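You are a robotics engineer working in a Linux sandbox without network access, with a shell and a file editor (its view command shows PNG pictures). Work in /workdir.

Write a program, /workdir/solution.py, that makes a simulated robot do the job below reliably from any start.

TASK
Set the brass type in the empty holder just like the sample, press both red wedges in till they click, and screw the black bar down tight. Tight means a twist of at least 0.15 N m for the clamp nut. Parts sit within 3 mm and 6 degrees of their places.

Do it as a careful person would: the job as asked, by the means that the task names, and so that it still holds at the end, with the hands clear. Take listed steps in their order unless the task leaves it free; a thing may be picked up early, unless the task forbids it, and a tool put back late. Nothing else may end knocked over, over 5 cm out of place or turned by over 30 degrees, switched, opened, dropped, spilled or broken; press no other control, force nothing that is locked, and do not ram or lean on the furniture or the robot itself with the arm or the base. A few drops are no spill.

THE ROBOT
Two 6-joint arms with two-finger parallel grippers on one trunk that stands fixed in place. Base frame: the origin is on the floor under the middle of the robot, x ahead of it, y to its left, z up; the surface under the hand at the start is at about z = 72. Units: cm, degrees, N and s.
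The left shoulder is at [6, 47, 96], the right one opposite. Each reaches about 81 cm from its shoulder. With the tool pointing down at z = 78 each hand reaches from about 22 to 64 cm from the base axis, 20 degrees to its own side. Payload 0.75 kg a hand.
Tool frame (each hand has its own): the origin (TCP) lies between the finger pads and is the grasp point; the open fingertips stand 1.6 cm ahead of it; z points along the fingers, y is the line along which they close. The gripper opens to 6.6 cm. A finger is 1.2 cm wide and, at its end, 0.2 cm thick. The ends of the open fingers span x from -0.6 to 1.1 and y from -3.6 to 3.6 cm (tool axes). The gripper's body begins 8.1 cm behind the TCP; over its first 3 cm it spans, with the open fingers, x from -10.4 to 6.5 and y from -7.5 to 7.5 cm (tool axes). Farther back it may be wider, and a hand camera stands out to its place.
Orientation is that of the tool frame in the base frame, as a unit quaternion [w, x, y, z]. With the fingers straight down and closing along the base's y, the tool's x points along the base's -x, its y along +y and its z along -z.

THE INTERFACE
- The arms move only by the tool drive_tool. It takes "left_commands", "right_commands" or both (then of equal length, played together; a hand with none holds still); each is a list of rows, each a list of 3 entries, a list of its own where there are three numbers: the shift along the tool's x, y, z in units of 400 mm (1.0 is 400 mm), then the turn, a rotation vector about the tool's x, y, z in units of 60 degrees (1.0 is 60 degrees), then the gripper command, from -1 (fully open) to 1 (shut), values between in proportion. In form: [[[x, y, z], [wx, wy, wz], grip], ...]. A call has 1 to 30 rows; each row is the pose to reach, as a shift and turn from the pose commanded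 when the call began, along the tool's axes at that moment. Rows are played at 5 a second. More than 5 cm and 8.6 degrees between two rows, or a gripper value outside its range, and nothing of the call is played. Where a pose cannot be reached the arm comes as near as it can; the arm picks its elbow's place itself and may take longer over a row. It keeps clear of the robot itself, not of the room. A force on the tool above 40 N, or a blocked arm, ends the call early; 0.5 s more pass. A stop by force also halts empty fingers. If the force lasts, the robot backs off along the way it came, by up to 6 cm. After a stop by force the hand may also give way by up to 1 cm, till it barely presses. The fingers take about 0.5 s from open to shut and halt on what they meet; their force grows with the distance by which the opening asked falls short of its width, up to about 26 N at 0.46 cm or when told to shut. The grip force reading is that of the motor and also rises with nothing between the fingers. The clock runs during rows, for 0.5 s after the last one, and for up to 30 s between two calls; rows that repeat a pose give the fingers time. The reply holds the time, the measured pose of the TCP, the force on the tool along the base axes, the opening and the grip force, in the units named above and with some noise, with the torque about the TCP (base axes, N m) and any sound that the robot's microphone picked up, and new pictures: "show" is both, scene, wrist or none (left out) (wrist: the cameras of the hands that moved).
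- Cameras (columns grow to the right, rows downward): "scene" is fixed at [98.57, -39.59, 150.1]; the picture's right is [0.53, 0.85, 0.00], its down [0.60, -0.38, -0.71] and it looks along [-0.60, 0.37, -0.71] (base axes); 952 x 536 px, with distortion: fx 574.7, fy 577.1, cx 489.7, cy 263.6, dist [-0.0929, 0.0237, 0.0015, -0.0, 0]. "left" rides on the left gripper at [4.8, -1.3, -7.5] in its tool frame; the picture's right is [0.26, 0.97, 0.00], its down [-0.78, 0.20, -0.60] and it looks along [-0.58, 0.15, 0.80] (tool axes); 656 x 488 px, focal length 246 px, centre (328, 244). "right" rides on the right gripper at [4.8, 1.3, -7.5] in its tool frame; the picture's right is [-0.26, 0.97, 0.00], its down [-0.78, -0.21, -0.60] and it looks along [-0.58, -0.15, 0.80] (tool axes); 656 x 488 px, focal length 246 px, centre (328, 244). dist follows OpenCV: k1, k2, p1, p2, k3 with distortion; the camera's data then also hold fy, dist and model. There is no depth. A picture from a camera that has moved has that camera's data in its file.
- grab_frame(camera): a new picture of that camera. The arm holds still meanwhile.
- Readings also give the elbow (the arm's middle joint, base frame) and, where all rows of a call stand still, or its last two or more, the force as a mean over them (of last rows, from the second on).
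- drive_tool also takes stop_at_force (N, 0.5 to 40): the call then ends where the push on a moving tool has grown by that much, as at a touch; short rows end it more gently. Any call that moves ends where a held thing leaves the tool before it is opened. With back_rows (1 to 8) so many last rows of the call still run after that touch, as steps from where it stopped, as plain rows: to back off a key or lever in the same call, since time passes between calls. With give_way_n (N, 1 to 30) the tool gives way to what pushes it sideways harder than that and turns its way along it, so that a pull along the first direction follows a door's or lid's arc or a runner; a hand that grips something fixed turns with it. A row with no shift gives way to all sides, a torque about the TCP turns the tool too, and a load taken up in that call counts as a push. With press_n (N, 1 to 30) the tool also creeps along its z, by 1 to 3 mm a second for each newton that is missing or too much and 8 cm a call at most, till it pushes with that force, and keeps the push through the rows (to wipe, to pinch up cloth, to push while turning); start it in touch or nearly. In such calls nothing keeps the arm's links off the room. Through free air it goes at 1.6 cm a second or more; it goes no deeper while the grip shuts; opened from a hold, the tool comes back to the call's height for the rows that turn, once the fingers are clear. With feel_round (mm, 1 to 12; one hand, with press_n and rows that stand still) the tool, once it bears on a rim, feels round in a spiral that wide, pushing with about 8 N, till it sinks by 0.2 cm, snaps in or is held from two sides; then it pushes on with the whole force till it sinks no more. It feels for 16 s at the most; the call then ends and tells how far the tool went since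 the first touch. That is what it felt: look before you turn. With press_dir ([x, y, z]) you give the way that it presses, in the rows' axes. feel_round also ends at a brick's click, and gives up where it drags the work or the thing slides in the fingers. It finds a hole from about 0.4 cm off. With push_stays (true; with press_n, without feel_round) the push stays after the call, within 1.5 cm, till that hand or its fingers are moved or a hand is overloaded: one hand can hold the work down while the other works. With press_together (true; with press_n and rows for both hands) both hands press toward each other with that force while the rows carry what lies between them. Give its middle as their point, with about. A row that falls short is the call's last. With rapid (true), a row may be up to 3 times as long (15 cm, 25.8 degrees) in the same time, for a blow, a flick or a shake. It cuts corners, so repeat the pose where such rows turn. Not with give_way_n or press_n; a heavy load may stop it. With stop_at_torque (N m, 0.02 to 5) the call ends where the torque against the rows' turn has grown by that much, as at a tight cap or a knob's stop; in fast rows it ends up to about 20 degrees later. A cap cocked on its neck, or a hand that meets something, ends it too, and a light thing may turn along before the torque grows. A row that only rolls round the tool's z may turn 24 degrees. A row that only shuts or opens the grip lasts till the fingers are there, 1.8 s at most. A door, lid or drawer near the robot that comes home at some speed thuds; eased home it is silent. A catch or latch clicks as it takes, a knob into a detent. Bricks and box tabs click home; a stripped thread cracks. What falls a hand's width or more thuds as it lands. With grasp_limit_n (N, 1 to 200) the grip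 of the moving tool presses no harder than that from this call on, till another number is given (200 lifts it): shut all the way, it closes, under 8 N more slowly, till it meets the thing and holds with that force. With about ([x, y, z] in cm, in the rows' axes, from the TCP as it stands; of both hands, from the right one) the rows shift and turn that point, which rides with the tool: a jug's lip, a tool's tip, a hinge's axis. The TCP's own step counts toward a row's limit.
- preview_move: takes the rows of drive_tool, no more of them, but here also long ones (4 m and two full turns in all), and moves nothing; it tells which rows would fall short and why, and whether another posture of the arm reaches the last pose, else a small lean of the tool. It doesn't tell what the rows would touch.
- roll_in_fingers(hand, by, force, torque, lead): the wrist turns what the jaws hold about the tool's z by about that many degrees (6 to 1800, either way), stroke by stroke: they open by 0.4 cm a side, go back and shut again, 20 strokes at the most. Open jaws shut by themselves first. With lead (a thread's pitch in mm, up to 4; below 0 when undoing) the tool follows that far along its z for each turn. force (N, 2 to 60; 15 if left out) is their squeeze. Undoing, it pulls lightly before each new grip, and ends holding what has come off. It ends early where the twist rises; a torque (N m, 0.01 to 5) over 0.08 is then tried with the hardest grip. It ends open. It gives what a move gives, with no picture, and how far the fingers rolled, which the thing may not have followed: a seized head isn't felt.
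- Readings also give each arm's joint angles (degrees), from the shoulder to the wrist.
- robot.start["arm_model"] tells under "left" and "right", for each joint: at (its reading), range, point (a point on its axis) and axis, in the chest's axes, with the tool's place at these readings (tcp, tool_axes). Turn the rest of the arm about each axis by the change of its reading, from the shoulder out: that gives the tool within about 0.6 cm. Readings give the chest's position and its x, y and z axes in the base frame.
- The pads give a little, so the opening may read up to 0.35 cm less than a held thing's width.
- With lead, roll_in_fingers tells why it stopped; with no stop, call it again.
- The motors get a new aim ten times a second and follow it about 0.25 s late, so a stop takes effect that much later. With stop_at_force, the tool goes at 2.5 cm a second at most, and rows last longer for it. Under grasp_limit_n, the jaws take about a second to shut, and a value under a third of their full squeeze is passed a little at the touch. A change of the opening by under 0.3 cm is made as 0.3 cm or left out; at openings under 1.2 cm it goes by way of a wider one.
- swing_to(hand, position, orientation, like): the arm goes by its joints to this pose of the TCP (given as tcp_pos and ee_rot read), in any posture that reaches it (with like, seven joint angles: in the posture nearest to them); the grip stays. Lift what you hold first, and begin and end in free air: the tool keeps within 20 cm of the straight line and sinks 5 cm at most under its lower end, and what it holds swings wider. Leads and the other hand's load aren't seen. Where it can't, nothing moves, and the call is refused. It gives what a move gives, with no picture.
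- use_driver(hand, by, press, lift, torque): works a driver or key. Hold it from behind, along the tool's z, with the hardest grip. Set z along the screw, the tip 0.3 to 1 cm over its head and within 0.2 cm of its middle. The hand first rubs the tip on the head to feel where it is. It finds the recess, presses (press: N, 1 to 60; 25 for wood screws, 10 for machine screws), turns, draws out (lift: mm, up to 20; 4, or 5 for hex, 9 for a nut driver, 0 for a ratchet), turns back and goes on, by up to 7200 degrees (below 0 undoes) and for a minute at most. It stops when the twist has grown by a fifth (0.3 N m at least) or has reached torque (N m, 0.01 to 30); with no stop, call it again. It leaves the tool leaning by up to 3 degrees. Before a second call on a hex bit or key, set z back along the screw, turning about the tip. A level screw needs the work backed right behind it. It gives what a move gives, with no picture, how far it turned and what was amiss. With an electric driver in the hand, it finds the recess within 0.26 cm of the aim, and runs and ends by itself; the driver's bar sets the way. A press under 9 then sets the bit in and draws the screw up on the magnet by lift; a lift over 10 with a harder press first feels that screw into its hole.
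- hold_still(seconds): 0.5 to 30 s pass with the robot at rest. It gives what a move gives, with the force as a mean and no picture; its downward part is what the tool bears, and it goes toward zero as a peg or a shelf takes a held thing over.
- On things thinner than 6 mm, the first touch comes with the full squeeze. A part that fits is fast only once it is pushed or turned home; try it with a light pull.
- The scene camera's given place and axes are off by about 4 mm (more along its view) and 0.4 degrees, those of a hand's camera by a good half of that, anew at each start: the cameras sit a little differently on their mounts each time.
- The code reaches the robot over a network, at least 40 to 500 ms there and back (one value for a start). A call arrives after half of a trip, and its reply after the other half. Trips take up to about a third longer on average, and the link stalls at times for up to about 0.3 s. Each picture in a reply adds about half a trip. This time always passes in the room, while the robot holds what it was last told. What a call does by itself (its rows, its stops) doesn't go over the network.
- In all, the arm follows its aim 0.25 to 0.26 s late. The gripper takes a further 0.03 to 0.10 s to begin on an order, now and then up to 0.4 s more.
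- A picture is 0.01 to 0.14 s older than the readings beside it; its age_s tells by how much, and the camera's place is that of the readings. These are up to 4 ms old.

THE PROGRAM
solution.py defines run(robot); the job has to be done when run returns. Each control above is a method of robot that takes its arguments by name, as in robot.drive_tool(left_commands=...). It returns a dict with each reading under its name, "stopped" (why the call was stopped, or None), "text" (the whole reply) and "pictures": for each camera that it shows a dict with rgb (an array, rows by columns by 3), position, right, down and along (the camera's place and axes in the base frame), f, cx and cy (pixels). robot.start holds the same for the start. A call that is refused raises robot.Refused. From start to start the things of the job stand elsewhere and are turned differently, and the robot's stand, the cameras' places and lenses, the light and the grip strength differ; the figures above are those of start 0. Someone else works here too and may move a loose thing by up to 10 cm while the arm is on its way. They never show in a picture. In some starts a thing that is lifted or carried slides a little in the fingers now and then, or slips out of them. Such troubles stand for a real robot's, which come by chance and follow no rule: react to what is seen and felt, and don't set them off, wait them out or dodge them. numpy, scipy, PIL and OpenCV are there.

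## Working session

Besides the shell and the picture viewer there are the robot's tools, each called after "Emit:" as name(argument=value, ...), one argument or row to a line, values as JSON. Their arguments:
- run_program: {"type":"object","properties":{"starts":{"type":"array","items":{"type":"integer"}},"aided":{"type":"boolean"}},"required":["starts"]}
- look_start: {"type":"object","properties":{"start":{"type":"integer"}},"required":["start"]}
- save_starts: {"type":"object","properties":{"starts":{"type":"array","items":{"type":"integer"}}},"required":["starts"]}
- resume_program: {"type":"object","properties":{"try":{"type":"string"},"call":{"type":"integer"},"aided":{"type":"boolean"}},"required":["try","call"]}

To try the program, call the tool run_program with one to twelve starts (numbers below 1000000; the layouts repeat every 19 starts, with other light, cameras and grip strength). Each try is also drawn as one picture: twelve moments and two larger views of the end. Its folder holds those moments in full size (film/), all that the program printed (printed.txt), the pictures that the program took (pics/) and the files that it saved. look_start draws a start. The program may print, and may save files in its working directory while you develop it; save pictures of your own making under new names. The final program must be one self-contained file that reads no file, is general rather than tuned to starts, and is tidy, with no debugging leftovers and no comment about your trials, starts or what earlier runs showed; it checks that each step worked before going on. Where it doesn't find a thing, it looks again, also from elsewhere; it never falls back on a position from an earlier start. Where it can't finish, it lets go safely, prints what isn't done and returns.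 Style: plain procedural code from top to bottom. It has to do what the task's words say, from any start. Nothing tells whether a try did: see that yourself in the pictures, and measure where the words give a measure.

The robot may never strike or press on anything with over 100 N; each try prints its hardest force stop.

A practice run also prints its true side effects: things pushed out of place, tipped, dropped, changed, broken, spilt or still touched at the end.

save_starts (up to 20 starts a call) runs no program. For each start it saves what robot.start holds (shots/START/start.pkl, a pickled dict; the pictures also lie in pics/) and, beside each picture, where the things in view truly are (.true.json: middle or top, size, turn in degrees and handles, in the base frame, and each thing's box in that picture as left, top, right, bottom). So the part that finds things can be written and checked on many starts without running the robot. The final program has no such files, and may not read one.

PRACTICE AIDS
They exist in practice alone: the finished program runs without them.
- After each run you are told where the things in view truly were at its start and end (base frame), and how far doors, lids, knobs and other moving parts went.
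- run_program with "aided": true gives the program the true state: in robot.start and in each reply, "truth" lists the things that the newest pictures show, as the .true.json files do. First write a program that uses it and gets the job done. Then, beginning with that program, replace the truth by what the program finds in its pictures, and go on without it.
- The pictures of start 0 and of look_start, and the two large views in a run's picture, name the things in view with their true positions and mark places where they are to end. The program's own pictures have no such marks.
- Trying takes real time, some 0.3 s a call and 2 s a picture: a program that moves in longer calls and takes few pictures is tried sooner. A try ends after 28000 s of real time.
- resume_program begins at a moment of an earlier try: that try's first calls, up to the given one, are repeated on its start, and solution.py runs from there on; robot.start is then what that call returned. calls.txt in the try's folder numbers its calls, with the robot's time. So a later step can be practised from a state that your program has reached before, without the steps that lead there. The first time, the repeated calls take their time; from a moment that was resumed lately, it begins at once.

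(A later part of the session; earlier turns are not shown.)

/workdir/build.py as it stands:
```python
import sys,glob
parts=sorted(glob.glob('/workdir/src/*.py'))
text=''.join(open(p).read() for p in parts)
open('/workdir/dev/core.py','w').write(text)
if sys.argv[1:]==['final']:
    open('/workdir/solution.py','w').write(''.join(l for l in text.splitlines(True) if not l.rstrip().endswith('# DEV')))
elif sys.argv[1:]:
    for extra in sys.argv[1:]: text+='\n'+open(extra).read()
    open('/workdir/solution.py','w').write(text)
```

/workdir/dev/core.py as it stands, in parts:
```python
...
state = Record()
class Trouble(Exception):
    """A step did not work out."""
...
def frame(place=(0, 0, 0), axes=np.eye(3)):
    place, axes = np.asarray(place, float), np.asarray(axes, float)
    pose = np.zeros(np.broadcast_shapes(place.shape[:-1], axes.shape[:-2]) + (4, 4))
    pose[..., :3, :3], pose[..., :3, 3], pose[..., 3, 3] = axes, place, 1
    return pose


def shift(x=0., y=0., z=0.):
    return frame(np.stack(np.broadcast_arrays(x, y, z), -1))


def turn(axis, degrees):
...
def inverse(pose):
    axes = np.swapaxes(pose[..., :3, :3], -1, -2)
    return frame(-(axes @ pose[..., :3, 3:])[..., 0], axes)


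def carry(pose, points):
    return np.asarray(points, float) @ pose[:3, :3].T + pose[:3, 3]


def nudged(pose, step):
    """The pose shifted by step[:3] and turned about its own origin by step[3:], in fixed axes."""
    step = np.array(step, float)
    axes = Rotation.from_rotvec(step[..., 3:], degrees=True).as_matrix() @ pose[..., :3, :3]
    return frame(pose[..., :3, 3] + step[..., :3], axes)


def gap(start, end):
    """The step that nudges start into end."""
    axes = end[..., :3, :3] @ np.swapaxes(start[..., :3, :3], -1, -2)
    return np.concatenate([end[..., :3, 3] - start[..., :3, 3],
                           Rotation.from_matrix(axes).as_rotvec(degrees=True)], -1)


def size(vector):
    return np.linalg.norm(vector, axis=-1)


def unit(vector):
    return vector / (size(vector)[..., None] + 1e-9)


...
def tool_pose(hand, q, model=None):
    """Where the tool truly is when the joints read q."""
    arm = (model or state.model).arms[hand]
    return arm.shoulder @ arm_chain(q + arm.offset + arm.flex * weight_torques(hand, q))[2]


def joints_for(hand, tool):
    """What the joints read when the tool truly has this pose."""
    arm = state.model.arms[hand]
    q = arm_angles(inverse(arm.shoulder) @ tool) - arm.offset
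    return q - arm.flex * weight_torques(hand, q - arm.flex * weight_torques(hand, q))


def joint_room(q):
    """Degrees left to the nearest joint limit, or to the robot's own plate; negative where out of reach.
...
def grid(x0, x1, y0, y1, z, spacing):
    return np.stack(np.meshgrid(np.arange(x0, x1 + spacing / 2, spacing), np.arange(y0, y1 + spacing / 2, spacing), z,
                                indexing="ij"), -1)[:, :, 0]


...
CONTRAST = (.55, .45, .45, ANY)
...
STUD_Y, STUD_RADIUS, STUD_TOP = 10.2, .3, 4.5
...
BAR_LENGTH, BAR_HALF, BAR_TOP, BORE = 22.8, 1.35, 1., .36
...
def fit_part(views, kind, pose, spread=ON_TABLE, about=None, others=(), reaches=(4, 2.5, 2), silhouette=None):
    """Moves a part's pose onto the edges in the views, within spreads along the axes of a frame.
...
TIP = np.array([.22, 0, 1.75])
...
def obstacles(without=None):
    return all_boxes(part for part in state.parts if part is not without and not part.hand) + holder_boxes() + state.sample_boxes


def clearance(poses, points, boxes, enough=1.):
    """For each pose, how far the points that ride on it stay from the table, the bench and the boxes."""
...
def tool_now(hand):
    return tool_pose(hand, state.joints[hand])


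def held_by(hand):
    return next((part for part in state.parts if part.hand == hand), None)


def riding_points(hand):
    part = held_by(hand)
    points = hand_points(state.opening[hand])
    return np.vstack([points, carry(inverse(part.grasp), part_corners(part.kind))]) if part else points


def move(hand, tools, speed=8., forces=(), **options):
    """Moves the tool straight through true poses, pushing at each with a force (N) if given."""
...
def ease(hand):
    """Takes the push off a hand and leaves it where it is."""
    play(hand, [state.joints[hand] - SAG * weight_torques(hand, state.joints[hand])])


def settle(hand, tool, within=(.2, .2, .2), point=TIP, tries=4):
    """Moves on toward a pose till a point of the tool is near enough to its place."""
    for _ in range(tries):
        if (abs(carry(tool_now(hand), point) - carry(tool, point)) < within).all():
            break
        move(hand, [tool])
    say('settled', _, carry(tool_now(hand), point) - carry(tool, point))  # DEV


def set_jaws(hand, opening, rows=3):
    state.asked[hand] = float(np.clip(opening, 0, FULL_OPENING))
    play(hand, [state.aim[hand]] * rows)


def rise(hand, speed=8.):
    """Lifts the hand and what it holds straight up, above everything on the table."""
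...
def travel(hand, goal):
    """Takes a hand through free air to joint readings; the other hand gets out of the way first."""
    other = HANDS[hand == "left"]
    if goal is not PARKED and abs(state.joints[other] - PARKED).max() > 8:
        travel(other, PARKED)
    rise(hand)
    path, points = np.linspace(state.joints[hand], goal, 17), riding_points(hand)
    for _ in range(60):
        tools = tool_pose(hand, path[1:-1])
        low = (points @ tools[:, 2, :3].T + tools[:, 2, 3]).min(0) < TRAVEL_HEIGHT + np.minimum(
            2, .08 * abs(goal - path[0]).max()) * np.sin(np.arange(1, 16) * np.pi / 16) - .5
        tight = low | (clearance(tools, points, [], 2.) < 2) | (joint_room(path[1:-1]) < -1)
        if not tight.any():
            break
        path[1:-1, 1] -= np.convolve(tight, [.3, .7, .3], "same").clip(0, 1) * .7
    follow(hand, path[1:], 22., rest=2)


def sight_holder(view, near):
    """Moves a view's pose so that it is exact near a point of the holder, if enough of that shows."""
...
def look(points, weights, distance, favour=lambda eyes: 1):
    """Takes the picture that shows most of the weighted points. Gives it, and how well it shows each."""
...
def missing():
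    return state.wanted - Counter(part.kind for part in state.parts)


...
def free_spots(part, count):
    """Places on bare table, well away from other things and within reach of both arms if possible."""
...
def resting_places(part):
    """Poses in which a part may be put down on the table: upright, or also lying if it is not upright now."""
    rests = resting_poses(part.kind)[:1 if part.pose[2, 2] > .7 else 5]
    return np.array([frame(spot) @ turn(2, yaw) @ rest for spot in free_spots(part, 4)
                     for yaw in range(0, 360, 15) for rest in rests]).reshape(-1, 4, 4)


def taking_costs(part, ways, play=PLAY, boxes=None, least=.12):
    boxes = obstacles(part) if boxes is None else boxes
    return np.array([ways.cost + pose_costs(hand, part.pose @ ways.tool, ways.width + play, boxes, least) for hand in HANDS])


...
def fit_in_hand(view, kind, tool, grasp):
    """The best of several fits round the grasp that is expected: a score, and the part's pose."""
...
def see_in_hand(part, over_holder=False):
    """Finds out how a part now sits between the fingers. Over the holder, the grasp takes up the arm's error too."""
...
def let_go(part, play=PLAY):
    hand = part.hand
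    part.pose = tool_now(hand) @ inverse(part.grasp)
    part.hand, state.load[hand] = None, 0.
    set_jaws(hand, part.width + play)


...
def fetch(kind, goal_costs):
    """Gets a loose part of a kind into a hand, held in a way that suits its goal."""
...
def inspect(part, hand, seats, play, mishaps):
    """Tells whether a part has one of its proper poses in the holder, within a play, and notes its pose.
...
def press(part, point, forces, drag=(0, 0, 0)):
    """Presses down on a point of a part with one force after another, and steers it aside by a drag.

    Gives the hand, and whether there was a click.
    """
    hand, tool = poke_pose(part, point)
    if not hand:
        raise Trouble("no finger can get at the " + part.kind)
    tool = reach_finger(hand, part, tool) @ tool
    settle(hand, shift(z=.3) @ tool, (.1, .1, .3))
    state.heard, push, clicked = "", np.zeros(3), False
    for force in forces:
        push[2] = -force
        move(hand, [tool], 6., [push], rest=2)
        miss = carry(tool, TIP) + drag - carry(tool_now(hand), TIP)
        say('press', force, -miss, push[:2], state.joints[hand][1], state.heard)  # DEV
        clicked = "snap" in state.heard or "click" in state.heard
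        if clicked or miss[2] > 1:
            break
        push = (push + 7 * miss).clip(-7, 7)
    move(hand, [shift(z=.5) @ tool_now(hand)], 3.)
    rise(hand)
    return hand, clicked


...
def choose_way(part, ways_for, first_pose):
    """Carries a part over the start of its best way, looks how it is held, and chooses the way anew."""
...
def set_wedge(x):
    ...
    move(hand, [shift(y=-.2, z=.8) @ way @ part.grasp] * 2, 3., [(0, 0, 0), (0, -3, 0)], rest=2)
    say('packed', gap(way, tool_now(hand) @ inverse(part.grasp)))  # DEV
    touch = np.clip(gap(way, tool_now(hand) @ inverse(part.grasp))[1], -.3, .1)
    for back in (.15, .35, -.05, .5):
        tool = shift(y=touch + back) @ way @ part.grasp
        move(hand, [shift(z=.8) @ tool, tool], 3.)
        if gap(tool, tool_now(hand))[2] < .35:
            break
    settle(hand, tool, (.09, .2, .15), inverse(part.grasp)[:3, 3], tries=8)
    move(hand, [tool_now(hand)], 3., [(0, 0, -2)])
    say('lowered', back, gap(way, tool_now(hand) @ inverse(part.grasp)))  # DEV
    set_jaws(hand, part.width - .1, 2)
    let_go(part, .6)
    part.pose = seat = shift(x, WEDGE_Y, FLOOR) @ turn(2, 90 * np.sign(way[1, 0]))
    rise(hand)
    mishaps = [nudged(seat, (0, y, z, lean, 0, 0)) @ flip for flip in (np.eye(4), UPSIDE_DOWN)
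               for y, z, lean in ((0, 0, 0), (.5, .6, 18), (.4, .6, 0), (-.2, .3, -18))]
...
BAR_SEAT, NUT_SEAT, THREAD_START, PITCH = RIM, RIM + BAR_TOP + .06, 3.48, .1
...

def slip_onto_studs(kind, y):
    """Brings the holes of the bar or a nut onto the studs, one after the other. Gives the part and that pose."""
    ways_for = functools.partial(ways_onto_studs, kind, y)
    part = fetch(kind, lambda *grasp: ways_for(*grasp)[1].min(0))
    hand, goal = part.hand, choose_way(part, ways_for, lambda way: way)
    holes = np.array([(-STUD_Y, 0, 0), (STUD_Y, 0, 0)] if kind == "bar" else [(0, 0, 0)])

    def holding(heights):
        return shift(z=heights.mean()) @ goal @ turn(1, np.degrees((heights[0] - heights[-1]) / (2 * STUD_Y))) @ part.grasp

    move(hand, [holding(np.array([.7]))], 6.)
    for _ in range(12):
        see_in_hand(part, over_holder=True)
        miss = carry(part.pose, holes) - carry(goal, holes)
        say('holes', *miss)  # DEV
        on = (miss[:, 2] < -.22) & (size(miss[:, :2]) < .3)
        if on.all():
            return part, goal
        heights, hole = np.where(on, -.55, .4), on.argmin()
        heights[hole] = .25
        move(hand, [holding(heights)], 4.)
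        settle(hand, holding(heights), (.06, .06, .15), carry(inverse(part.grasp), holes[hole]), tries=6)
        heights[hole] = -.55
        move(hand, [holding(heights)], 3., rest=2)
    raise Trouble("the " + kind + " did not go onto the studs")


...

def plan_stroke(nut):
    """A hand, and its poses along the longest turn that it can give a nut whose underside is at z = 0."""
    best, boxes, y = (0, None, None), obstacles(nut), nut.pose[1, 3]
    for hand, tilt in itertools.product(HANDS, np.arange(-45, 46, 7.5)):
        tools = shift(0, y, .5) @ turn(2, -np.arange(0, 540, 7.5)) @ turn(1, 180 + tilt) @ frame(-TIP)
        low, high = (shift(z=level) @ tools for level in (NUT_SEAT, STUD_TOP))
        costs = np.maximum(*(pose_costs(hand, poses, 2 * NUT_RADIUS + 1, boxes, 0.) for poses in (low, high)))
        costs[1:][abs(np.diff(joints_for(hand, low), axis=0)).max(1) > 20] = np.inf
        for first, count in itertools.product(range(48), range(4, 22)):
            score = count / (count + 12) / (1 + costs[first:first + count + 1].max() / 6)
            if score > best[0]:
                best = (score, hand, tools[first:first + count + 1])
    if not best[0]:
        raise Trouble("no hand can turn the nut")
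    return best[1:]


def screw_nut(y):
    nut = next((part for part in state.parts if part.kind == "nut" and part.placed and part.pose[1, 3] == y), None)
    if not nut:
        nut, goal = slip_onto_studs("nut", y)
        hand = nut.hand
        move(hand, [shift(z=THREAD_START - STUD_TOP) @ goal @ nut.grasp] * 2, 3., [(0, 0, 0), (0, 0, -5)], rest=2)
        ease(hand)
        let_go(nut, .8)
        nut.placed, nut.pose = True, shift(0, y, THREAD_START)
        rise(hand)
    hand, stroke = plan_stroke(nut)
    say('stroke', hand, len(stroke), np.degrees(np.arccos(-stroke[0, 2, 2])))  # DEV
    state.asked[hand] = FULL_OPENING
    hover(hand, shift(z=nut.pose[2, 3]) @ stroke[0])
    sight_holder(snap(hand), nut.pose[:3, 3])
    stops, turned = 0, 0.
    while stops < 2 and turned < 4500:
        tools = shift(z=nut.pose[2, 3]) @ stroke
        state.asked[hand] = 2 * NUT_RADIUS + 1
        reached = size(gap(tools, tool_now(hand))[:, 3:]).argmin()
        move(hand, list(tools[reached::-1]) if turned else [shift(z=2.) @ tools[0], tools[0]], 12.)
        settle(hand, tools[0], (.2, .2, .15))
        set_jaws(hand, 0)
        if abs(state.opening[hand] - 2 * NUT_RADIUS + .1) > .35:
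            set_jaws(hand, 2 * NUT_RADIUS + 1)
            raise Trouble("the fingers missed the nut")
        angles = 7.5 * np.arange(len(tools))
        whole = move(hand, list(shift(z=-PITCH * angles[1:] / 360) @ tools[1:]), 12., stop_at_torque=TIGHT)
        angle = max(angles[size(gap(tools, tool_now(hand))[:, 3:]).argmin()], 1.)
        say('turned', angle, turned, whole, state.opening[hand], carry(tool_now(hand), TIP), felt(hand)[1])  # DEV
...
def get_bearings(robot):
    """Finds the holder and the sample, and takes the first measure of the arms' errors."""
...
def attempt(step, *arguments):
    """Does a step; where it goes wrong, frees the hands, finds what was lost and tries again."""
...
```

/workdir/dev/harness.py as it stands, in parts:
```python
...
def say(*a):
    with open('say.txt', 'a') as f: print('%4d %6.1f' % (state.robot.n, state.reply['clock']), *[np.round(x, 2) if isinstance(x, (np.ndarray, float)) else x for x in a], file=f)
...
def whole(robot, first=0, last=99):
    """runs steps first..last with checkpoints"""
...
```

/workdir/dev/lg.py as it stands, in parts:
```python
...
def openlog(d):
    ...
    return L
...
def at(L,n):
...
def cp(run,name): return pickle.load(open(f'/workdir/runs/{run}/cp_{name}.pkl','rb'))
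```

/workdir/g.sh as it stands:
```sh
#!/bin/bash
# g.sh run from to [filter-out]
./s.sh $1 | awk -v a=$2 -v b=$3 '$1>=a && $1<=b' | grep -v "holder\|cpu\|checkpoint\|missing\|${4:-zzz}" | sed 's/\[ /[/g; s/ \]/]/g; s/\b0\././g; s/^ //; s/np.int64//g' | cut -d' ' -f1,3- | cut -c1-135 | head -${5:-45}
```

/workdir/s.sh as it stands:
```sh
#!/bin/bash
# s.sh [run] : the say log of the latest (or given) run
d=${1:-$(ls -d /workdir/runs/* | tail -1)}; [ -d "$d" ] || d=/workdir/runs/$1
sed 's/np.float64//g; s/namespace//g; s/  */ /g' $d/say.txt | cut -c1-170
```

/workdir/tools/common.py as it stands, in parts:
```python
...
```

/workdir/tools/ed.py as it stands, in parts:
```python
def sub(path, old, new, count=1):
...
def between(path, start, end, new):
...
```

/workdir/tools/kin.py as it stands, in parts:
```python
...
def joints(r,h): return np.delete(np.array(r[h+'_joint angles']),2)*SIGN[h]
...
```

View /workdir/v/m.png

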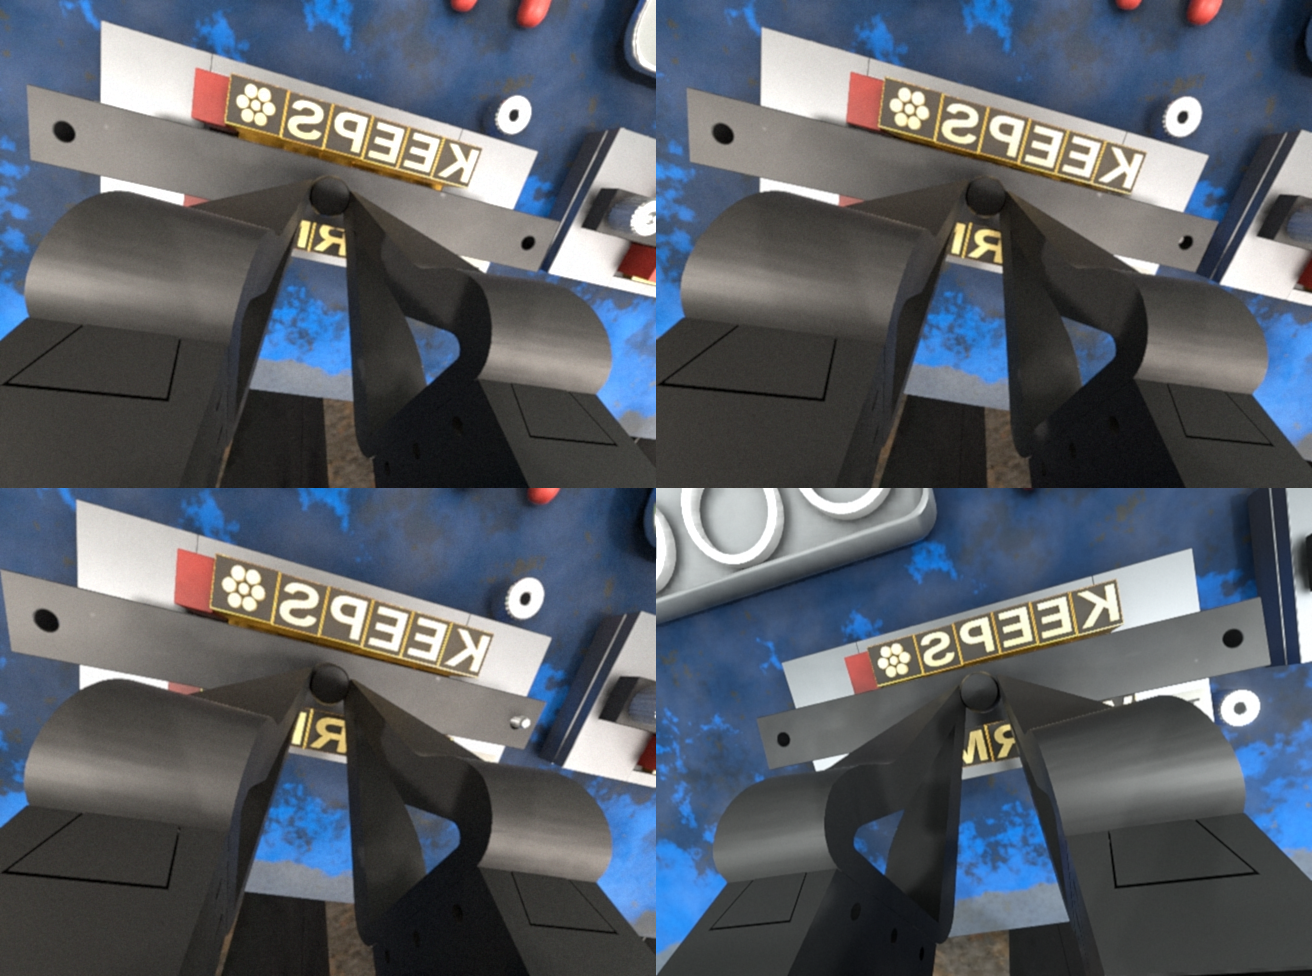

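```bash
cd /workdir/tools; cat > e1.py <<'E'
from ed import *
between(70,'''    spread, doubt = {"bar"''','''def see_in_hand''','''    spread, doubt = {"bar": ([.12, .08, .1, 3, 4, 1], .1), "nut": ([.15, .1, .1, .5, 1, .5], .15),
                     "wedge": ([.15, .1, .08, .3, .3, .3], .3)}.get(kind, ([.2, .12, .15, 1, .7, 1], .12))
    slides = [(x, z, 0, 0) for x, z in ((0, 0), (-.2, 0), (.2, 0), (0, .4), (-.45, 0), (.45, 0), (0, -.4), (-.4, .6), (.4, .6), (0, 1))]
    swings = [(x, z, swing, 0) for swing in (-8, 8, -16, 16, -26, 26) for x, z, _, _ in slides[:4]]
    pitches = [(0, 0, swing, pitch) for swing in (0, -6, 6) for pitch in (-2, 2, -4, 4, -6.5, 6.5) if kind == "bar"]
    for tried, (x, z, swing, pitch) in enumerate(slides + swings + pitches):
        tipped = nudged(tip, np.r_[0, 0, 0, pitch * unit(np.cross(tip[:3, 1], (0, 0, 1)))])
        start = tipped @ shift(x, 0, z) @ turn(1, swing) @ frame(-TIP) @ inverse(grasp)
        pose, share, misfit = fit_part([view], kind, start, spread, tip, reaches=(10, 5, 3, 2)[kind != "bar":],
                                       silhouette=CONTRAST if kind == "wedge" else None)
        slid = gap(tip, pose @ grasp @ frame(TIP))
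        score = share * (1 - misfit) - doubt * (size(slid[:3]) + bool(swing) * (kind != "bar")) - .003 * size(slid[3:])
        best = max(best, (score, pose), key=lambda fit: fit[0])
        if tried >= 2 and best[0] > .7:
            break
    return best


''')
E
cat ed.py; python e1.py; cd ..; python build.py; cat > dev/t51.py <<'E'
from lg import *
ims=[]
for run,ns,p0 in (('032_start6',(297,306,315),(-.36,.1,4.74)),('032_start0',(366,375,384,393),(-.25,0,5.16)),('032_start16',(514,523),(-.24,-.32,4.8))):
    L=openlog(run);state.parts=[p for p in cp(run,'s15')['parts'] if p.kind!='bar'];grasp=None
    for n in ns:
        v=at(L,n);tool=tool_now(v.hand)
        if grasp is None:
            pose,sh,_=fit_part([v],'bar',frame(p0)@turn(2,90),np.array([.3,.3,.3,1,1,2]),reaches=(12,8,5,3,2));grasp=inverse(pose)@tool;print('tip in bar',carry(grasp,TIP))
        t0=time.time();sc,pose=fit_in_hand(v,'bar',tool,grasp)
        sl=gap(frame(TIP),inverse(tool)@pose@grasp@frame(TIP))
        grasp=inverse(pose)@tool;seen=inverse(v.pose)@pose
        core.say=lambda *a:None
        state.parts.append(Record(kind='bar',pose=pose));sight_holder(v,pose[:3,3]);state.parts.pop();p=v.pose@seen
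        print(run,n,round(sc,2),sl,carry(p,[(-STUD_Y,0,0),(STUD_Y,0,0)]).ravel()-[0,-STUD_Y,4.5,0,STUD_Y,4.5],'roll',np.degrees(p[2,1]).round(1),round(time.time()-t0,1))
E
cd dev; python t51.py
```

```text
def sub(path, old, new, count=1):
    path='/workdir/src/'+[f for f in __import__('os').listdir('/workdir/src') if f.startswith(str(path))][0]
    s=open(path).read(); assert old in s, (path, old[:60]); open(path,'w').write(s.replace(old,new,count))
def between(path, start, end, new):
    path='/workdir/src/'+[f for f in __import__('os').listdir('/workdir/src') if f.startswith(str(path))][0]
    s=open(path).read(); i=s.index(start); j=s.index(end,i) if end else len(s); open(path,'w').write(s[:i]+new+s[j:])
tip in bar [-0.07  0.05  1.66]
032_start6 297 0.59 [ 0.01  0.07  0.    0.35 -0.43  0.11] [-0.37  0.11  0.18 -0.36  0.11  0.3 ] roll 0.3 1.0
032_start6 306 0.56 [-0.01  0.01  0.02 -0.34 -0.89 -0.41] [-0.08  0.07 -0.65 -0.25  0.05  0.25] roll 1.3 1.0
032_start6 315 0.54 [ 0.   -0.04  0.04  4.2   3.59  0.84] [-0.03  0.08 -1.66 -0.25  0.02 -0.14] roll -2.9 1.0
tip in bar [ 0.01 -0.02  1.7 ]
032_start0 366 0.55 [ 0.01 -0.01  0.01 -0.05 -0.55  0.02] [-0.29  0.01  0.62 -0.23  0.01  0.71] roll 0.4 1.0
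032_start0 375 0.55 [-0.03 -0.01  0.    1.32 -2.33  1.33] [-0.34 -0.06  0.05 -0.04 -0.06 -0.25] roll 3.4 1.0
032_start0 384 0.62 [ -0.05   0.02  -0.01  -2.99 -17.69   0.33] [-0.76 -0.03  0.15 -0.09 -0.07 -0.76] roll 17.3 1.1
032_start0 393 0.56 [-0.01 -0.    0.03 -0.51  3.13  0.03] [-0.36 -0.04  0.24 -0.11 -0.08 -1.08] roll 11.1 1.1
tip in bar [0.01 0.01 1.62]
032_start16 514 0.49 [0.   0.   0.   0.01 0.   0.01] [-0.2  -0.32  0.35 -0.24 -0.32  0.24] roll 0.6 1.1
032_start16 523 0.56 [ 0.02 -0.01  0.03  2.08  4.55 -0.31] [ 0.24 -0.28 -0.1  -0.07 -0.28 -0.12] roll -4.3 1.0
```

```bash
cd /workdir; ./g.sh 032_start16 505 560 | head -30; cd dev; python - <<'E'
from lg import *
L=openlog('032_start16')
for e in L:
    if 512<=e['n']<=524: print(e['n'],e['moved'],e['rows'],e['q'][e['moved'][0]] if e['moved'] else '', e['aim'][e['moved'][0]]-e['q'][e['moved'][0]] if e['moved'] else '')
E
```

```text
507 settled 1 [-.06 -.01 .04]
512 in hand bar .63 1.54 [-.03 .01 -.02 .13 .52 -.52]
512 way 1 [. . 4.5 -. -. -90.] 3.4
514 in hand bar .5 1.54 [.02 . -. .17 -.74 .1]
514 holes [-.26 -.32 .24] [-.22 -.32 .35]
521 settled 5 [-.04 -.12 -.26]
523 in hand bar .54 1.54 [.03 -.01 .03 1.7 5.95 -.49]
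523 holes [-.05 -.27 -.13] [.24 -.27 -.08]
523 TROUBLE a pose is out of reach
531 plan bar right 3.98 [-13.04 -5.94 . -. -. -120.] tilt 37.5 w 1.6 False
534 settled 0 [-.01 .05 .05]
539 in hand bar .59 1.54 [-.02 .01 -.05 .35 .64 -.55]
539 way 1 [. . 4.5 -. -. -90.] 3.44
541 in hand bar .64 1.54 [.03 . .03 .15 -.68 .08]
541 holes [-.27 -.28 .24] [-.4 -.28 .34]
548 settled 5 [-.02 -.11 -.16]
550 in hand bar .58 1.54 [.02 -.03 .01 1.72 5.94 -.46]
550 holes [. -.25 -.13] [.39 -.24 -.02]
550 TROUBLE a pose is out of reach
512 ['right'] 1 [  47.99   60.74   46.86  -29.69   45.48 -129.49] [-0.07 -0.96 -2.25 -0.05  0.02 -0.47]
513 ['right'] 3 [  47.98   61.77   45.81  -29.2    45.72 -129.59] [ 0.38 -0.73 -2.5  -0.08  0.5  -0.27]
514 ['right'] 1 [  47.98   61.9    45.63  -29.18   45.73 -129.6 ] [ 0.37 -0.86 -2.33 -0.09  0.5  -0.25]
515 ['right'] 3 [  48.19   62.52   45.21  -30.49   46.04 -128.48] [ 0.42 -1.11 -1.59 -0.69 -0.4   0.38]
516 ['right'] 3 [  48.26   62.66   45.01  -30.67   45.72 -128.09] [ 0.36 -1.24 -1.39 -0.51 -0.31 -0.01]
517 ['right'] 3 [  48.28   62.67   45.06  -30.88   45.37 -128.09] [ 0.34 -1.26 -1.44 -0.3   0.04 -0.51]
518 ['right'] 3 [  48.27   62.67   45.12  -30.89   45.53 -128.1 ] [ 0.34 -1.26 -1.5  -0.3   0.18 -0.5 ]
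519 ['right'] 3 [  48.29   62.75   45.01  -30.88   45.83 -128.09] [ 0.33 -1.33 -1.39 -0.29 -0.12 -0.51]
520 ['right'] 3 [  48.32   62.76   44.73  -30.48   46.05 -128.68] [ 0.3  -2.64 -1.11 -0.7  -0.64  0.08]
521 ['right'] 3 [  48.31   62.68   44.92  -30.89   45.52 -128.2 ] [ 0.3  -2.56 -1.31 -0.29 -0.11  0.1 ]
522 ['right'] 4 [  48.68   64.16   41.99  -31.38   48.91 -128.78] [ 0.42 -0.58 -2.22 -0.29  0.15 -1.02]
523 ['right'] 1 [  48.69   64.19   41.93  -31.38   48.93 -128.8 ] [ 0.41 -0.61 -2.16 -0.28  0.13 -1.  ]
524 ['left'] 3 [  9.89 -30.44 110.3    0.29  90.2   -0.2 ] [ 0.36 -0.53 -0.31 -0.14 -0.15  0.45]
```

```bash
cd /workdir/tools; cat > e2.py <<'E'
from ed import *
between(60,'def settle(','def set_jaws','''def settle(hand, tool, within=(.2, .2, .2, 9), point=TIP, tries=4):
    """Moves on toward a pose till a point of the tool is near enough to its place, and its yaw too."""
    goal, extra, last = tool @ frame(point), np.zeros(6), np.zeros(6)
    for _ in range(tries):
        miss = gap(tool_now(hand) @ frame(point), goal)
        if (abs(miss[[0, 1, 2, 5]]) < within).all():
            break
        extra, last = np.where(miss * last > 0, extra + .5 * miss, 0).clip(-.3, .3), miss
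        move(hand, [nudged(goal, extra) @ frame(np.negative(point))])
    say('settled', _, gap(goal, tool_now(hand) @ frame(point))[[0, 1, 2, 5]])  # DEV


''')
sub(60,'''    path, points = np.linspace(state.joints[hand], goal, 17), riding_points(hand)
''','''    path, points = np.linspace(state.joints[hand], goal, 17), riding_points(hand)
    step = gap(tool_now(hand), tool_pose(hand, goal))
    for way_round in (1 - 360 / max(size(step[3:]), 1), 1) if held_by(hand) else ():
        level = joints_for(hand, nudged(tool_now(hand), np.linspace(0, step * np.repeat((1, way_round), 3), 17)))
        if joint_room(level[1:-1]).min() > 0 and abs(np.diff(level, axis=0)).max() < 35:
            path = level
''')
sub(60,'''"""Takes a hand through free air to joint readings; the other hand gets out of the way first."""''',
'''"""Takes a hand through free air to joint readings, a part without tipping it. The other hand gets out of the way."""''')
sub(70,'(.1, .1, .3))','(.1, .1, .3, 9))')
sub(80,'(.09, .2, .15)','(.09, .2, .15, 9)')
sub(90,'(.2, .2, .15))','(.2, .2, .15, 9))')
between(70,'''    return np.array([frame(spot) @ turn(2, yaw) @ rest''','def taking_costs','''    stops = np.array([frame(spot) @ turn(2, yaw) @ rest for spot in free_spots(part, 4)
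                      for yaw in range(0, 360, 15) for rest in rests]).reshape(-1, 4, 4)
    if part.kind == "bar":
        return stops[clearance(stops, grid(-BAR_LENGTH / 2, BAR_LENGTH / 2, 0, 0, 1.9, .6)[:, 0], obstacles(part), 2.) > 1.8]
    return stops


''')
between(90,'def slip_onto_studs','def plan_stroke','''def slip_onto_studs(kind, y, depth):
    """Brings the holes of the bar or a nut onto the studs, one after the other, and lets it go at a depth."""
    ways_for = functools.partial(ways_onto_studs, kind, y)
    part = fetch(kind, lambda *grasp: ways_for(*grasp)[1].min(0))
    hand, goal = part.hand, choose_way(part, ways_for, lambda way: way)
    holes = np.array([(-STUD_Y, 0, 0), (STUD_Y, 0, 0)] if kind == "bar" else [(0, 0, 0)])

    def holding(heights, swerves=np.zeros(1)):
        slope, yaw = (np.degrees((values[0] - values[-1]) / (2 * STUD_Y)) for values in (heights, -swerves))
        return shift(z=heights.mean()) @ goal @ shift(y=swerves.mean()) @ turn(2, yaw) @ turn(1, slope) @ part.grasp

    move(hand, [holding(np.ones(1))], 6.)
    for _ in range(12):
        see_in_hand(part, over_holder=True)
        miss = carry(part.pose, holes) - carry(goal, holes)
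        say('holes', *miss)  # DEV
        on = (miss[:, 2] < -.22) & (size(miss[:, :2]) < .3)
        next_hole = np.eye(len(holes))[on.argmin()]
        if on.all():
            move(hand, [holding(np.array([-depth]))], 3., [(0, 0, -3)], rest=2)
            part.pose = tool_now(hand) @ inverse(part.grasp)
            say('sunk', part.pose[2, 3] - STUD_TOP)  # DEV
            if part.pose[2, 3] < STUD_TOP - depth + .3:
                ease(hand)
                let_go(part, .8)
                rise(hand)
                return part
        elif on.any():
            sweep = ((1.3, 0), (1, 0), (.85, .45), (.6, -.45), (.35, .45), (.1, -.45), (0, 0))
            move(hand, [holding(next_hole * height - 1, next_hole * swerve) for height, swerve in sweep], .8, rest=2)
        else:
            start = holding(1.2 - .8 * next_hole)
            move(hand, [start], 4.)
            settle(hand, start, (.06, .06, .2, .5 if kind == "bar" else 9), carry(inverse(part.grasp), next_hole @ holes), 7)
            move(hand, [shift(z=-.95) @ start], 2., rest=2)
    raise Trouble("the " + kind + " did not go onto the studs")


def set_bar():
    part = slip_onto_studs("bar", 0, 1.6)
    part.pose = seat = shift(z=BAR_SEAT) @ turn(2, 90 * np.sign(part.pose[1, 0]))
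    mishaps = [shift(z=z) @ seat @ turn(1, slope) for z, slope in ((.8, 0), (1.6, 0), (2.6, 0), (.8, -4), (.8, 4), (1.4, -7), (1.4, 7))]
    for _ in range(3):
        hand = look(grid(0, 0, -STUD_Y, STUD_Y, 3, 2)[0], np.ones(11), 18)[0].hand
        part.placed = inspect(part, hand, [seat], (.06, .06, .08, .3, .3, .3), mishaps)
        if part.placed or missing() or abs(part.pose[:2, 3]).max() > .4:
            break
        high_end = carry(part.pose, (8.5 * np.sign(part.pose[2, 0]), 0, BAR_TOP))
        press(part, high_end, (3, 4, 5, 6), (-1.5 * high_end[0], 0, 0))
    if not part.placed:
        raise Trouble("the bar does not lie on its seat")
    part.pose = seat


''')
between(90,'''        nut, goal = slip_onto_studs("nut", y)''','''    hand, stroke = plan_stroke(nut)''','''        nut = slip_onto_studs("nut", y, STUD_TOP - THREAD_START)
        nut.placed, nut.pose = True, shift(0, y, THREAD_START)
''')
E
python e2.py; cd ..; cat > dev/clamp.py <<'E'
def main(robot):
    state.robot = robot
    get_bearings(robot)
    attempt(find_everything)
    whole(robot, 15, 17)
E
python build.py dev/harness.py dev/clamp.py
```

```text
(no output)
```

Emit:
run_program(
  starts=[0,16,6,3],
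  aided=true,
)

```text
start 0: the program ran to its end; ended at 834 s after 392 calls; force stops 0; side effects: none; picture: runs/033_start0/film.png
truly, at the start (base frame, cm): letter k type middle [48.8, 33.0, 73.6], turned 175.0 degrees; letter e type middle [43.9, 7.5, 73.6], turned -46.0 degrees; letter e type middle [57.2, 16.9, 73.6], turned -118.0 degrees; letter p type middle [40.0, 40.9, 73.6], turned -3.0 degrees; letter s type middle [50.9, 22.5, 73.6], turned -107.0 degrees; flower type middle [59.9, 33.1, 73.6], turned -96.0 degrees; letter w type middle [38.1, 25.3, 73.6], turned -77.0 degrees; letter a type middle [37.9, 35.3, 73.6], turned -175.0 degrees; letter r type middle [39.3, -3.6, 73.6], turned -93.0 degrees; letter m type middle [43.2, 33.4, 73.6], turned 43.0 degrees; flower type middle [45.6, -8.7, 73.6], turned -139.0 degrees; clamp bar middle [43.8, -34.2, 73.2], turned -87.0 degrees; red wedge middle [59.2, -3.5, 72.8], turned 127.0 degrees; clamp nut middle [48.4, -14.9, 72.7], turned 118.0 degrees; red wedge middle [38.9, 6.7, 72.8], turned -28.0 degrees; clamp nut middle [38.0, -29.5, 72.7], turned -86.0 degrees
truly, at the end (base frame, cm): letter k type middle [48.8, 33.0, 73.6], turned 175.0 degrees; letter e type middle [43.9, 7.5, 73.6], turned -46.0 degrees; letter e type middle [57.2, 16.9, 73.6], turned -118.0 degrees; letter p type middle [40.0, 40.9, 73.6], turned -3.0 degrees; letter s type middle [50.9, 22.5, 73.6], turned -107.0 degrees; flower type middle [59.9, 33.1, 73.6], turned -96.0 degrees; letter w type middle [38.1, 25.3, 73.6], turned -77.0 degrees; letter a type middle [37.9, 35.3, 73.6], turned -175.0 degrees; letter r type middle [39.3, -3.6, 73.7], turned -93.0 degrees; letter m type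 middle [43.2, 33.4, 73.6], turned 43.0 degrees; flower type middle [45.6, -8.7, 73.6], turned -139.0 degrees; clamp bar middle [52.4, -1.1, 75.1], turned 90.0 degrees; red wedge middle [59.2, -3.5, 72.8], turned 127.0 degrees; clamp nut middle [52.5, 9.2, 75.5], turned -137.0 degrees; red wedge middle [38.9, 6.7, 72.8], turned -28.0 degrees; clamp nut middle [52.5, -11.2, 75.5], turned 97.0 degrees
clock 834.1

start 16: the program ran to its end; ended at 125 s after 69 calls; force stops 0; side effects: ty bar is still touched; picture: runs/033_start16/film.png
truly, at the start (base frame, cm): letter k type middle [48.2, 39.4, 73.6], turned -73.0 degrees; letter e type middle [61.2, -15.9, 73.6], turned -166.0 degrees; letter e type middle [54.7, 28.4, 73.6], turned -100.0 degrees; letter p type middle [52.1, 33.3, 73.6], turned -15.0 degrees; letter s type middle [57.1, 37.9, 73.6], turned -11.0 degrees; flower type middle [58.9, 20.9, 73.6], turned 153.0 degrees; letter w type middle [50.1, 28.4, 73.6], turned -84.0 degrees; letter a type middle [49.5, 5.7, 73.6], turned -6.0 degrees; letter r type middle [50.9, -4.3, 73.6], turned -164.0 degrees; letter m type middle [45.8, 11.8, 73.6], turned 54.0 degrees; flower type middle [43.9, 2.7, 73.6], turned 150.0 degrees; clamp bar middle [47.8, -27.5, 73.2], turned -89.0 degrees; red wedge middle [53.0, -19.0, 72.8], turned -17.0 degrees; clamp nut middle [52.5, -28.8, 72.7], turned -107.0 degrees; red wedge middle [44.5, -11.8, 72.8], turned -34.0 degrees; clamp nut middle [49.4, -11.9, 72.7], turned -153.0 degrees
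truly, at the end (base frame, cm): letter k type middle [48.2, 39.4, 73.6], turned -73.0 degrees; letter e type middle [61.2, -15.9, 73.6], turned -166.0 degrees; letter e type middle [54.7, 28.4, 73.6], turned -100.0 degrees; letter p type middle [52.1, 33.3, 73.6], turned -15.0 degrees; letter s type middle [57.1, 37.9, 73.6], turned -11.0 degrees; flower type middle [58.9, 20.9, 73.6], turned 153.0 degrees; letter w type middle [50.1, 28.4, 73.6], turned -84.0 degrees; letter a type middle [49.5, 5.7, 73.6], turned -6.0 degrees; letter r type middle [50.9, -4.3, 73.6], turned -164.0 degrees; letter m type middle [45.8, 11.8, 73.6], turned 54.0 degrees; flower type middle [43.9, 2.7, 73.6], turned 150.0 degrees; clamp bar middle [54.0, -3.9, 79.9], turned 89.0 degrees; red wedge middle [53.0, -19.0, 72.8], turned -17.0 degrees; clamp nut middle [52.5, -28.8, 72.7], turned -107.0 degrees; red wedge middle [44.5, -11.8, 72.8], turned -34.0 degrees; clamp nut middle [49.4, -11.9, 72.7], turned -153.0 degrees
FAILED 15 laying the bar on there is no place to put the bar down
Traceback (most recent call last):
  File "solution.py", line 2039, in run
    try: main(Spy(robot))
         ~~~~^^^^^^^^^^^^
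  File "solution.py", line 2068, in main
    whole(robot, 15, 17)
    ~~~~~^^^^^^^^^^^^^^^
  File "solution.py", line 2062, in whole
    checkpoint('end'); attempt(clear_hands); print('clock', state.reply['clock'])
                       ~~~~~~~^^^^^^^^^^^^^
  File "solution.py", line 1967, in attempt
    free_hands()
    ~~~~~~~~~~^^
  File "solution.py", line 1518, in free_hands
    raise Trouble("there is no place to put the " + part.kind + " down")
<run_path>.Trouble: there is no place to put the bar down

start 6: the program ran to its end; ended at 640 s after 304 calls; force stops 0; side effects: none; picture: runs/033_start6/film.png
truly, at the start (base frame, cm): letter k type middle [43.7, 17.5, 73.6], turned 1.0 degrees; letter e type middle [53.4, 20.6, 73.6], turned 123.0 degrees; letter e type middle [33.4, 40.1, 73.6], turned -4.0 degrees; letter p type middle [55.1, 43.2, 73.6], turned -161.0 degrees; letter s type middle [32.6, 17.2, 73.6], turned -97.0 degrees; flower type middle [45.7, 27.3, 73.6], turned 174.0 degrees; letter w type middle [36.2, 27.6, 73.6], turned -47.0 degrees; letter a type middle [42.1, 22.2, 73.6], turned -163.0 degrees; letter r type middle [52.0, 27.9, 73.6], turned 50.0 degrees; letter m type middle [45.8, 41.5, 73.6], turned -166.0 degrees; flower type middle [47.9, 36.1, 73.6], turned 159.0 degrees; clamp bar middle [34.9, -2.2, 73.2], turned -94.0 degrees; red wedge middle [32.9, 34.1, 72.8], turned 120.0 degrees; clamp nut middle [54.0, -6.1, 72.7], turned -12.0 degrees; red wedge middle [54.2, 14.1, 72.8], turned -115.0 degrees; clamp nut middle [41.6, -11.3, 72.7], turned 58.0 degrees
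truly, at the end (base frame, cm): letter k type middle [43.7, 17.5, 73.6], turned 1.0 degrees; letter e type middle [53.4, 20.6, 73.6], turned 123.0 degrees; letter e type middle [33.4, 40.1, 73.6], turned -4.0 degrees; letter p type middle [55.1, 43.2, 73.6], turned -161.0 degrees; letter s type middle [32.6, 17.2, 73.6], turned -97.0 degrees; flower type middle [45.7, 27.3, 73.6], turned 174.0 degrees; letter w type middle [36.2, 27.6, 73.6], turned -47.0 degrees; letter a type middle [42.1, 22.2, 73.6], turned -163.0 degrees; letter r type middle [52.0, 27.9, 73.6], turned 50.0 degrees; letter m type middle [45.8, 41.5, 73.6], turned -166.0 degrees; flower type middle [47.9, 36.1, 73.6], turned 159.0 degrees; clamp bar middle [47.4, 3.8, 76.4], turned -89.0 degrees; red wedge middle [32.9, 34.1, 72.8], turned 120.0 degrees; clamp nut middle [54.0, -6.1, 72.7], turned -12.0 degrees; red wedge middle [54.2, 14.1, 72.8], turned -115.0 degrees; clamp nut middle [41.6, -11.3, 72.7], turned 58.0 degrees
FAILED 15 laying the bar on stopped in row 17 (left hand): the held thing left the tool; the commanded pose is now the measured one
clock 639.7

start 3: the program ran to its end; ended at 432 s after 160 calls; force stops 1, the hardest at 40 N; side effects: none; picture: runs/033_start3/film.png
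truly, at the start (base frame, cm): letter k type middle [47.2, -6.5, 73.6], turned -32.0 degrees; letter e type middle [45.5, -1.2, 73.6], turned 123.0 degrees; letter e type middle [46.1, 28.8, 73.6], turned -161.0 degrees; letter p type middle [41.9, 22.2, 73.6], turned -179.0 degrees; letter s type middle [50.7, 24.7, 73.6], turned 175.0 degrees; flower type middle [58.2, 16.1, 73.6], turned -18.0 degrees; letter w type middle [57.1, 32.5, 73.6], turned 178.0 degrees; letter a type middle [63.9, 17.3, 73.6], turned -30.0 degrees; letter r type middle [58.9, 21.6, 73.6], turned -71.0 degrees; letter m type middle [48.9, 33.8, 73.6], turned 38.0 degrees; flower type middle [47.4, 6.4, 73.6], turned -66.0 degrees; clamp bar middle [49.6, -33.4, 73.2], turned -87.0 degrees; red wedge middle [57.9, 10.7, 72.8], turned 41.0 degrees; clamp nut middle [45.6, -14.2, 72.7], turned 94.0 degrees; red wedge middle [45.3, 11.1, 72.8], turned -165.0 degrees; clamp nut middle [44.8, -30.7, 72.7], turned -20.0 degrees
truly, at the end (base frame, cm): letter k type middle [47.2, -6.5, 73.6], turned -31.0 degrees; letter e type middle [45.5, -1.2, 73.6], turned 123.0 degrees; letter e type middle [46.1, 28.8, 73.6], turned -161.0 degrees; letter p type middle [41.9, 22.2, 73.6], turned -179.0 degrees; letter s type middle [50.7, 24.7, 73.6], turned 175.0 degrees; flower type middle [58.2, 16.1, 73.6], turned -18.0 degrees; letter w type middle [57.1, 32.5, 73.6], turned 178.0 degrees; letter a type middle [63.9, 17.3, 73.6], turned -30.0 degrees; letter r type middle [58.9, 21.6, 73.6], turned -71.0 degrees; letter m type middle [48.9, 33.8, 73.6], turned 38.0 degrees; flower type middle [47.4, 6.4, 73.6], turned -66.0 degrees; clamp bar middle [52.2, -4.5, 75.1], turned 59.0 degrees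; red wedge middle [57.9, 10.7, 72.8], turned 41.0 degrees; clamp nut middle [45.6, -14.2, 72.7], turned 94.0 degrees; red wedge middle [45.3, 11.1, 72.8], turned -165.0 degrees; clamp nut middle [44.8, -30.7, 72.7], turned -20.0 degrees
FAILED 15 laying the bar on not to be found: bar, nut
clock 432.3
```

```bash
cd /workdir; for s in 0 6; do echo == $s; ./s.sh 033_start$s | awk '/STEP 15/{p=1} p' | grep -v "holder\|cpu\|checkp\|missing" | sed 's/\[ /[/g; s/\b0\././g' | cut -d' ' -f2,4- | cut -c1-130 | head -42; done
```

```text
== 0
25 STEP 15 laying the bar on
25 plan bar right 1.56 [-8.75 -33.24 -.01 .01 -.02 92.78] tilt 29.99 w 1.6 False
28 settled 0 [.02 .08 -.02 -.14]
32 in hand bar .75 1.56 [-.01 .01 -.02 .02 -.29 -.02]
32 way 1 [. . 4.5 -. -. -90. ] 1.12
34 in hand bar .73 1.56 [.02 .02 .03 .06 .24 .01]
34 holes [-.05 -.05 .81] [-.07 -.05 .88]
42 settled 6 [-.01 .16 .23 -.08]
44 in hand bar .77 1.56 [-.02 .01 .06 3.18 .28 1.27]
44 holes [-.27 .03 -.16] [-.09 .03 -.52]
44 TROUBLE a pose is out of reach
53 plan bar right 1.63 [-11.88 -13.09 . . . 75. ] tilt 30.0 w 1.6 False
56 settled 0 [.06 .07 .16 .1 ]
61 in hand bar .66 1.54 [.03 . .07 -.28 12.07 .54]
61 way 0 [. . 4.5 . . 90. ] inf
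61 TROUBLE a pose is out of reach
67 plan bar right 1.63 [-11.87 -13.08 . . . 75. ] tilt 30.0 w 1.6 False
70 settled 0 [.06 .02 .03 -.02]
74 in hand bar .67 1.56 [.01 .02 .03 -.34 2.48 .22]
74 way 1 [. . 4.5 -. -. -90. ] 1.41
76 in hand bar .7 1.56 [.01 .02 -. .08 -.03 .04]
76 holes [-.12 -.32 .5 ] [-.32 -.32 .66]
84 settled 6 [-.11 -.1 -.38 -.29]
86 in hand bar .74 1.56 [. -.01 .04 1.1 .16 .82]
86 holes [-.04 -.01 -.55] [-.08 -.01 -.22]
87 sunk -1.61
94 inspected bar .78 [-.03 -.04 -.05] .63 [-.1 . .4 .6 -10.7 .1]
94 STEP 16 screwing a nut down
94 plan nut right 1.1 [-14.48 -28.47 . -.01 .01 -. ] tilt 15.01 w 2.16 False
97 settled 0 [-.1 -.08 .18 -.13]
101 in hand nut .35 2.07 [-.07 .04 .01 .01 -.12 -. ]
101 way 11 [. -10.2 4.5 -. -. -105. ] .62
103 in hand nut .44 2.07 [-.02 -.02 .03 . -.12 . ]
103 holes [-.11 . 1. ]
107 settled 3 [-.05 .02 -.07 .11]
109 in hand nut .5 2.07 [-.01 -.02 -. .01 -.17 . ]
109 holes [.23 .1 -.13]
115 settled 5 [.06 -.05 -.06 .26]
117 in hand nut .46 2.07 [.02 . -.03 .01 -.17 . ]
117 holes [-.03 -.03 -.52]
118 sunk -1.03
121 stroke right 21 7.5
== 6
32 STEP 15 laying the bar on
32 plan bar left 2.05 [-12.54 -6.22 -.01 -.01 .02 86.1 ] tilt 7.49 w 1.6 False
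37 settled 2 [-.03 -. -.11 -.24]
42 in hand bar .55 1.54 [-.03 -.04 -.01 -.43 .93 -.48]
42 way 0 [. . 4.5 . . 90. ] 1.37
44 in hand bar .59 1.54 [.03 -.02 . -.19 .14 -.02]
44 holes [-.28 .2 .7 ] [-.24 .2 .78]
52 settled 6 [.01 -.01 .1 -.09]
54 in hand bar .59 1.55 [.01 .01 .03 -1.13 -.33 -.15]
54 holes [-.02 .09 -.59] [-.06 .09 -.17]
56 in hand bar .48 1.55 [.04 -.05 .05 6.56 3.58 -.54]
56 holes [-. .08 -2.46] [-.31 -.05 -.14]
58 in hand bar .47 1.58 [-.01 -.05 .15 6.67 .33 -1.15]
58 holes [.08 .04 -2.52] [-.25 -.1 -.12]
60 TROUBLE stopped in row 21 (left hand): the held thing left the tool; the commanded pose is now the measured one
72 stray bar [.02 -.12 2. ] .66 [-.02 .03 1.81 -1.3 -1.37 89.78]
72 plan bar left .82 [-.02 .03 1.81 -1.3 -1.37 89.78] tilt 24.21 w 1.6 False
75 settled 0 [-.02 .02 .07 -.05]
80 in hand bar .65 1.54 [.04 -.03 . -.28 1.8 -.48]
80 way 0 [. . 4.5 . . 90. ] .51
82 in hand bar .52 1.54 [-.01 -. . -.04 .17 -.04]
82 holes [-.17 .28 .53] [-.3 .28 .69]
88 settled 5 [-.04 .05 -.2 .02]
90 in hand bar .51 1.54 [-.01 .01 .01 -.32 .33 -.46]
90 holes [-.05 .06 -.7 ] [-.14 .05 .02]
92 in hand bar .52 1.54 [.04 -.05 .07 6.69 3.37 .61]
92 holes [.05 .08 -2.45] [-.35 -.06 -.1 ]
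94 in hand bar .2 1.55 [.07 -.01 .01 2.96 5.62 -.07]
94 TROUBLE the bar is not in the hand as it should be
102 plan bar left .78 [-13.02 5.83 . -. -. -105. ] tilt 22.5 w 1.6 False
107 settled 2 [-.01 .12 -.06 -.07]
112 in hand bar .63 1.54 [-.03 -.03 -.04 .01 .83 .14]
112 way 0 [. . 4.5 . . 90. ] .48
114 in hand bar .57 1.54 [.02 -.01 -. -.02 -.23 -.02]
114 holes [-.18 .23 .58] [-.22 .23 .74]
121 settled 6 [-.01 -.03 .1 -.18]
123 in hand bar .63 1.54 [-. -. .01 -.15 1.01 -.18]
123 holes [-.05 .08 -.64] [-.17 .07 .1 ]
125 in hand bar .54 1.55 [-. -.04 .1 6.78 2.18 -.01]
125 holes [.12 .09 -2.48] [-.55 -.06 -.1 ]
127 in hand bar .34 1.58 [.06 -.06 .01 7.22 2.3 .89]
127 holes [.09 .13 -2.46] [-.35 -.04 .11]
```

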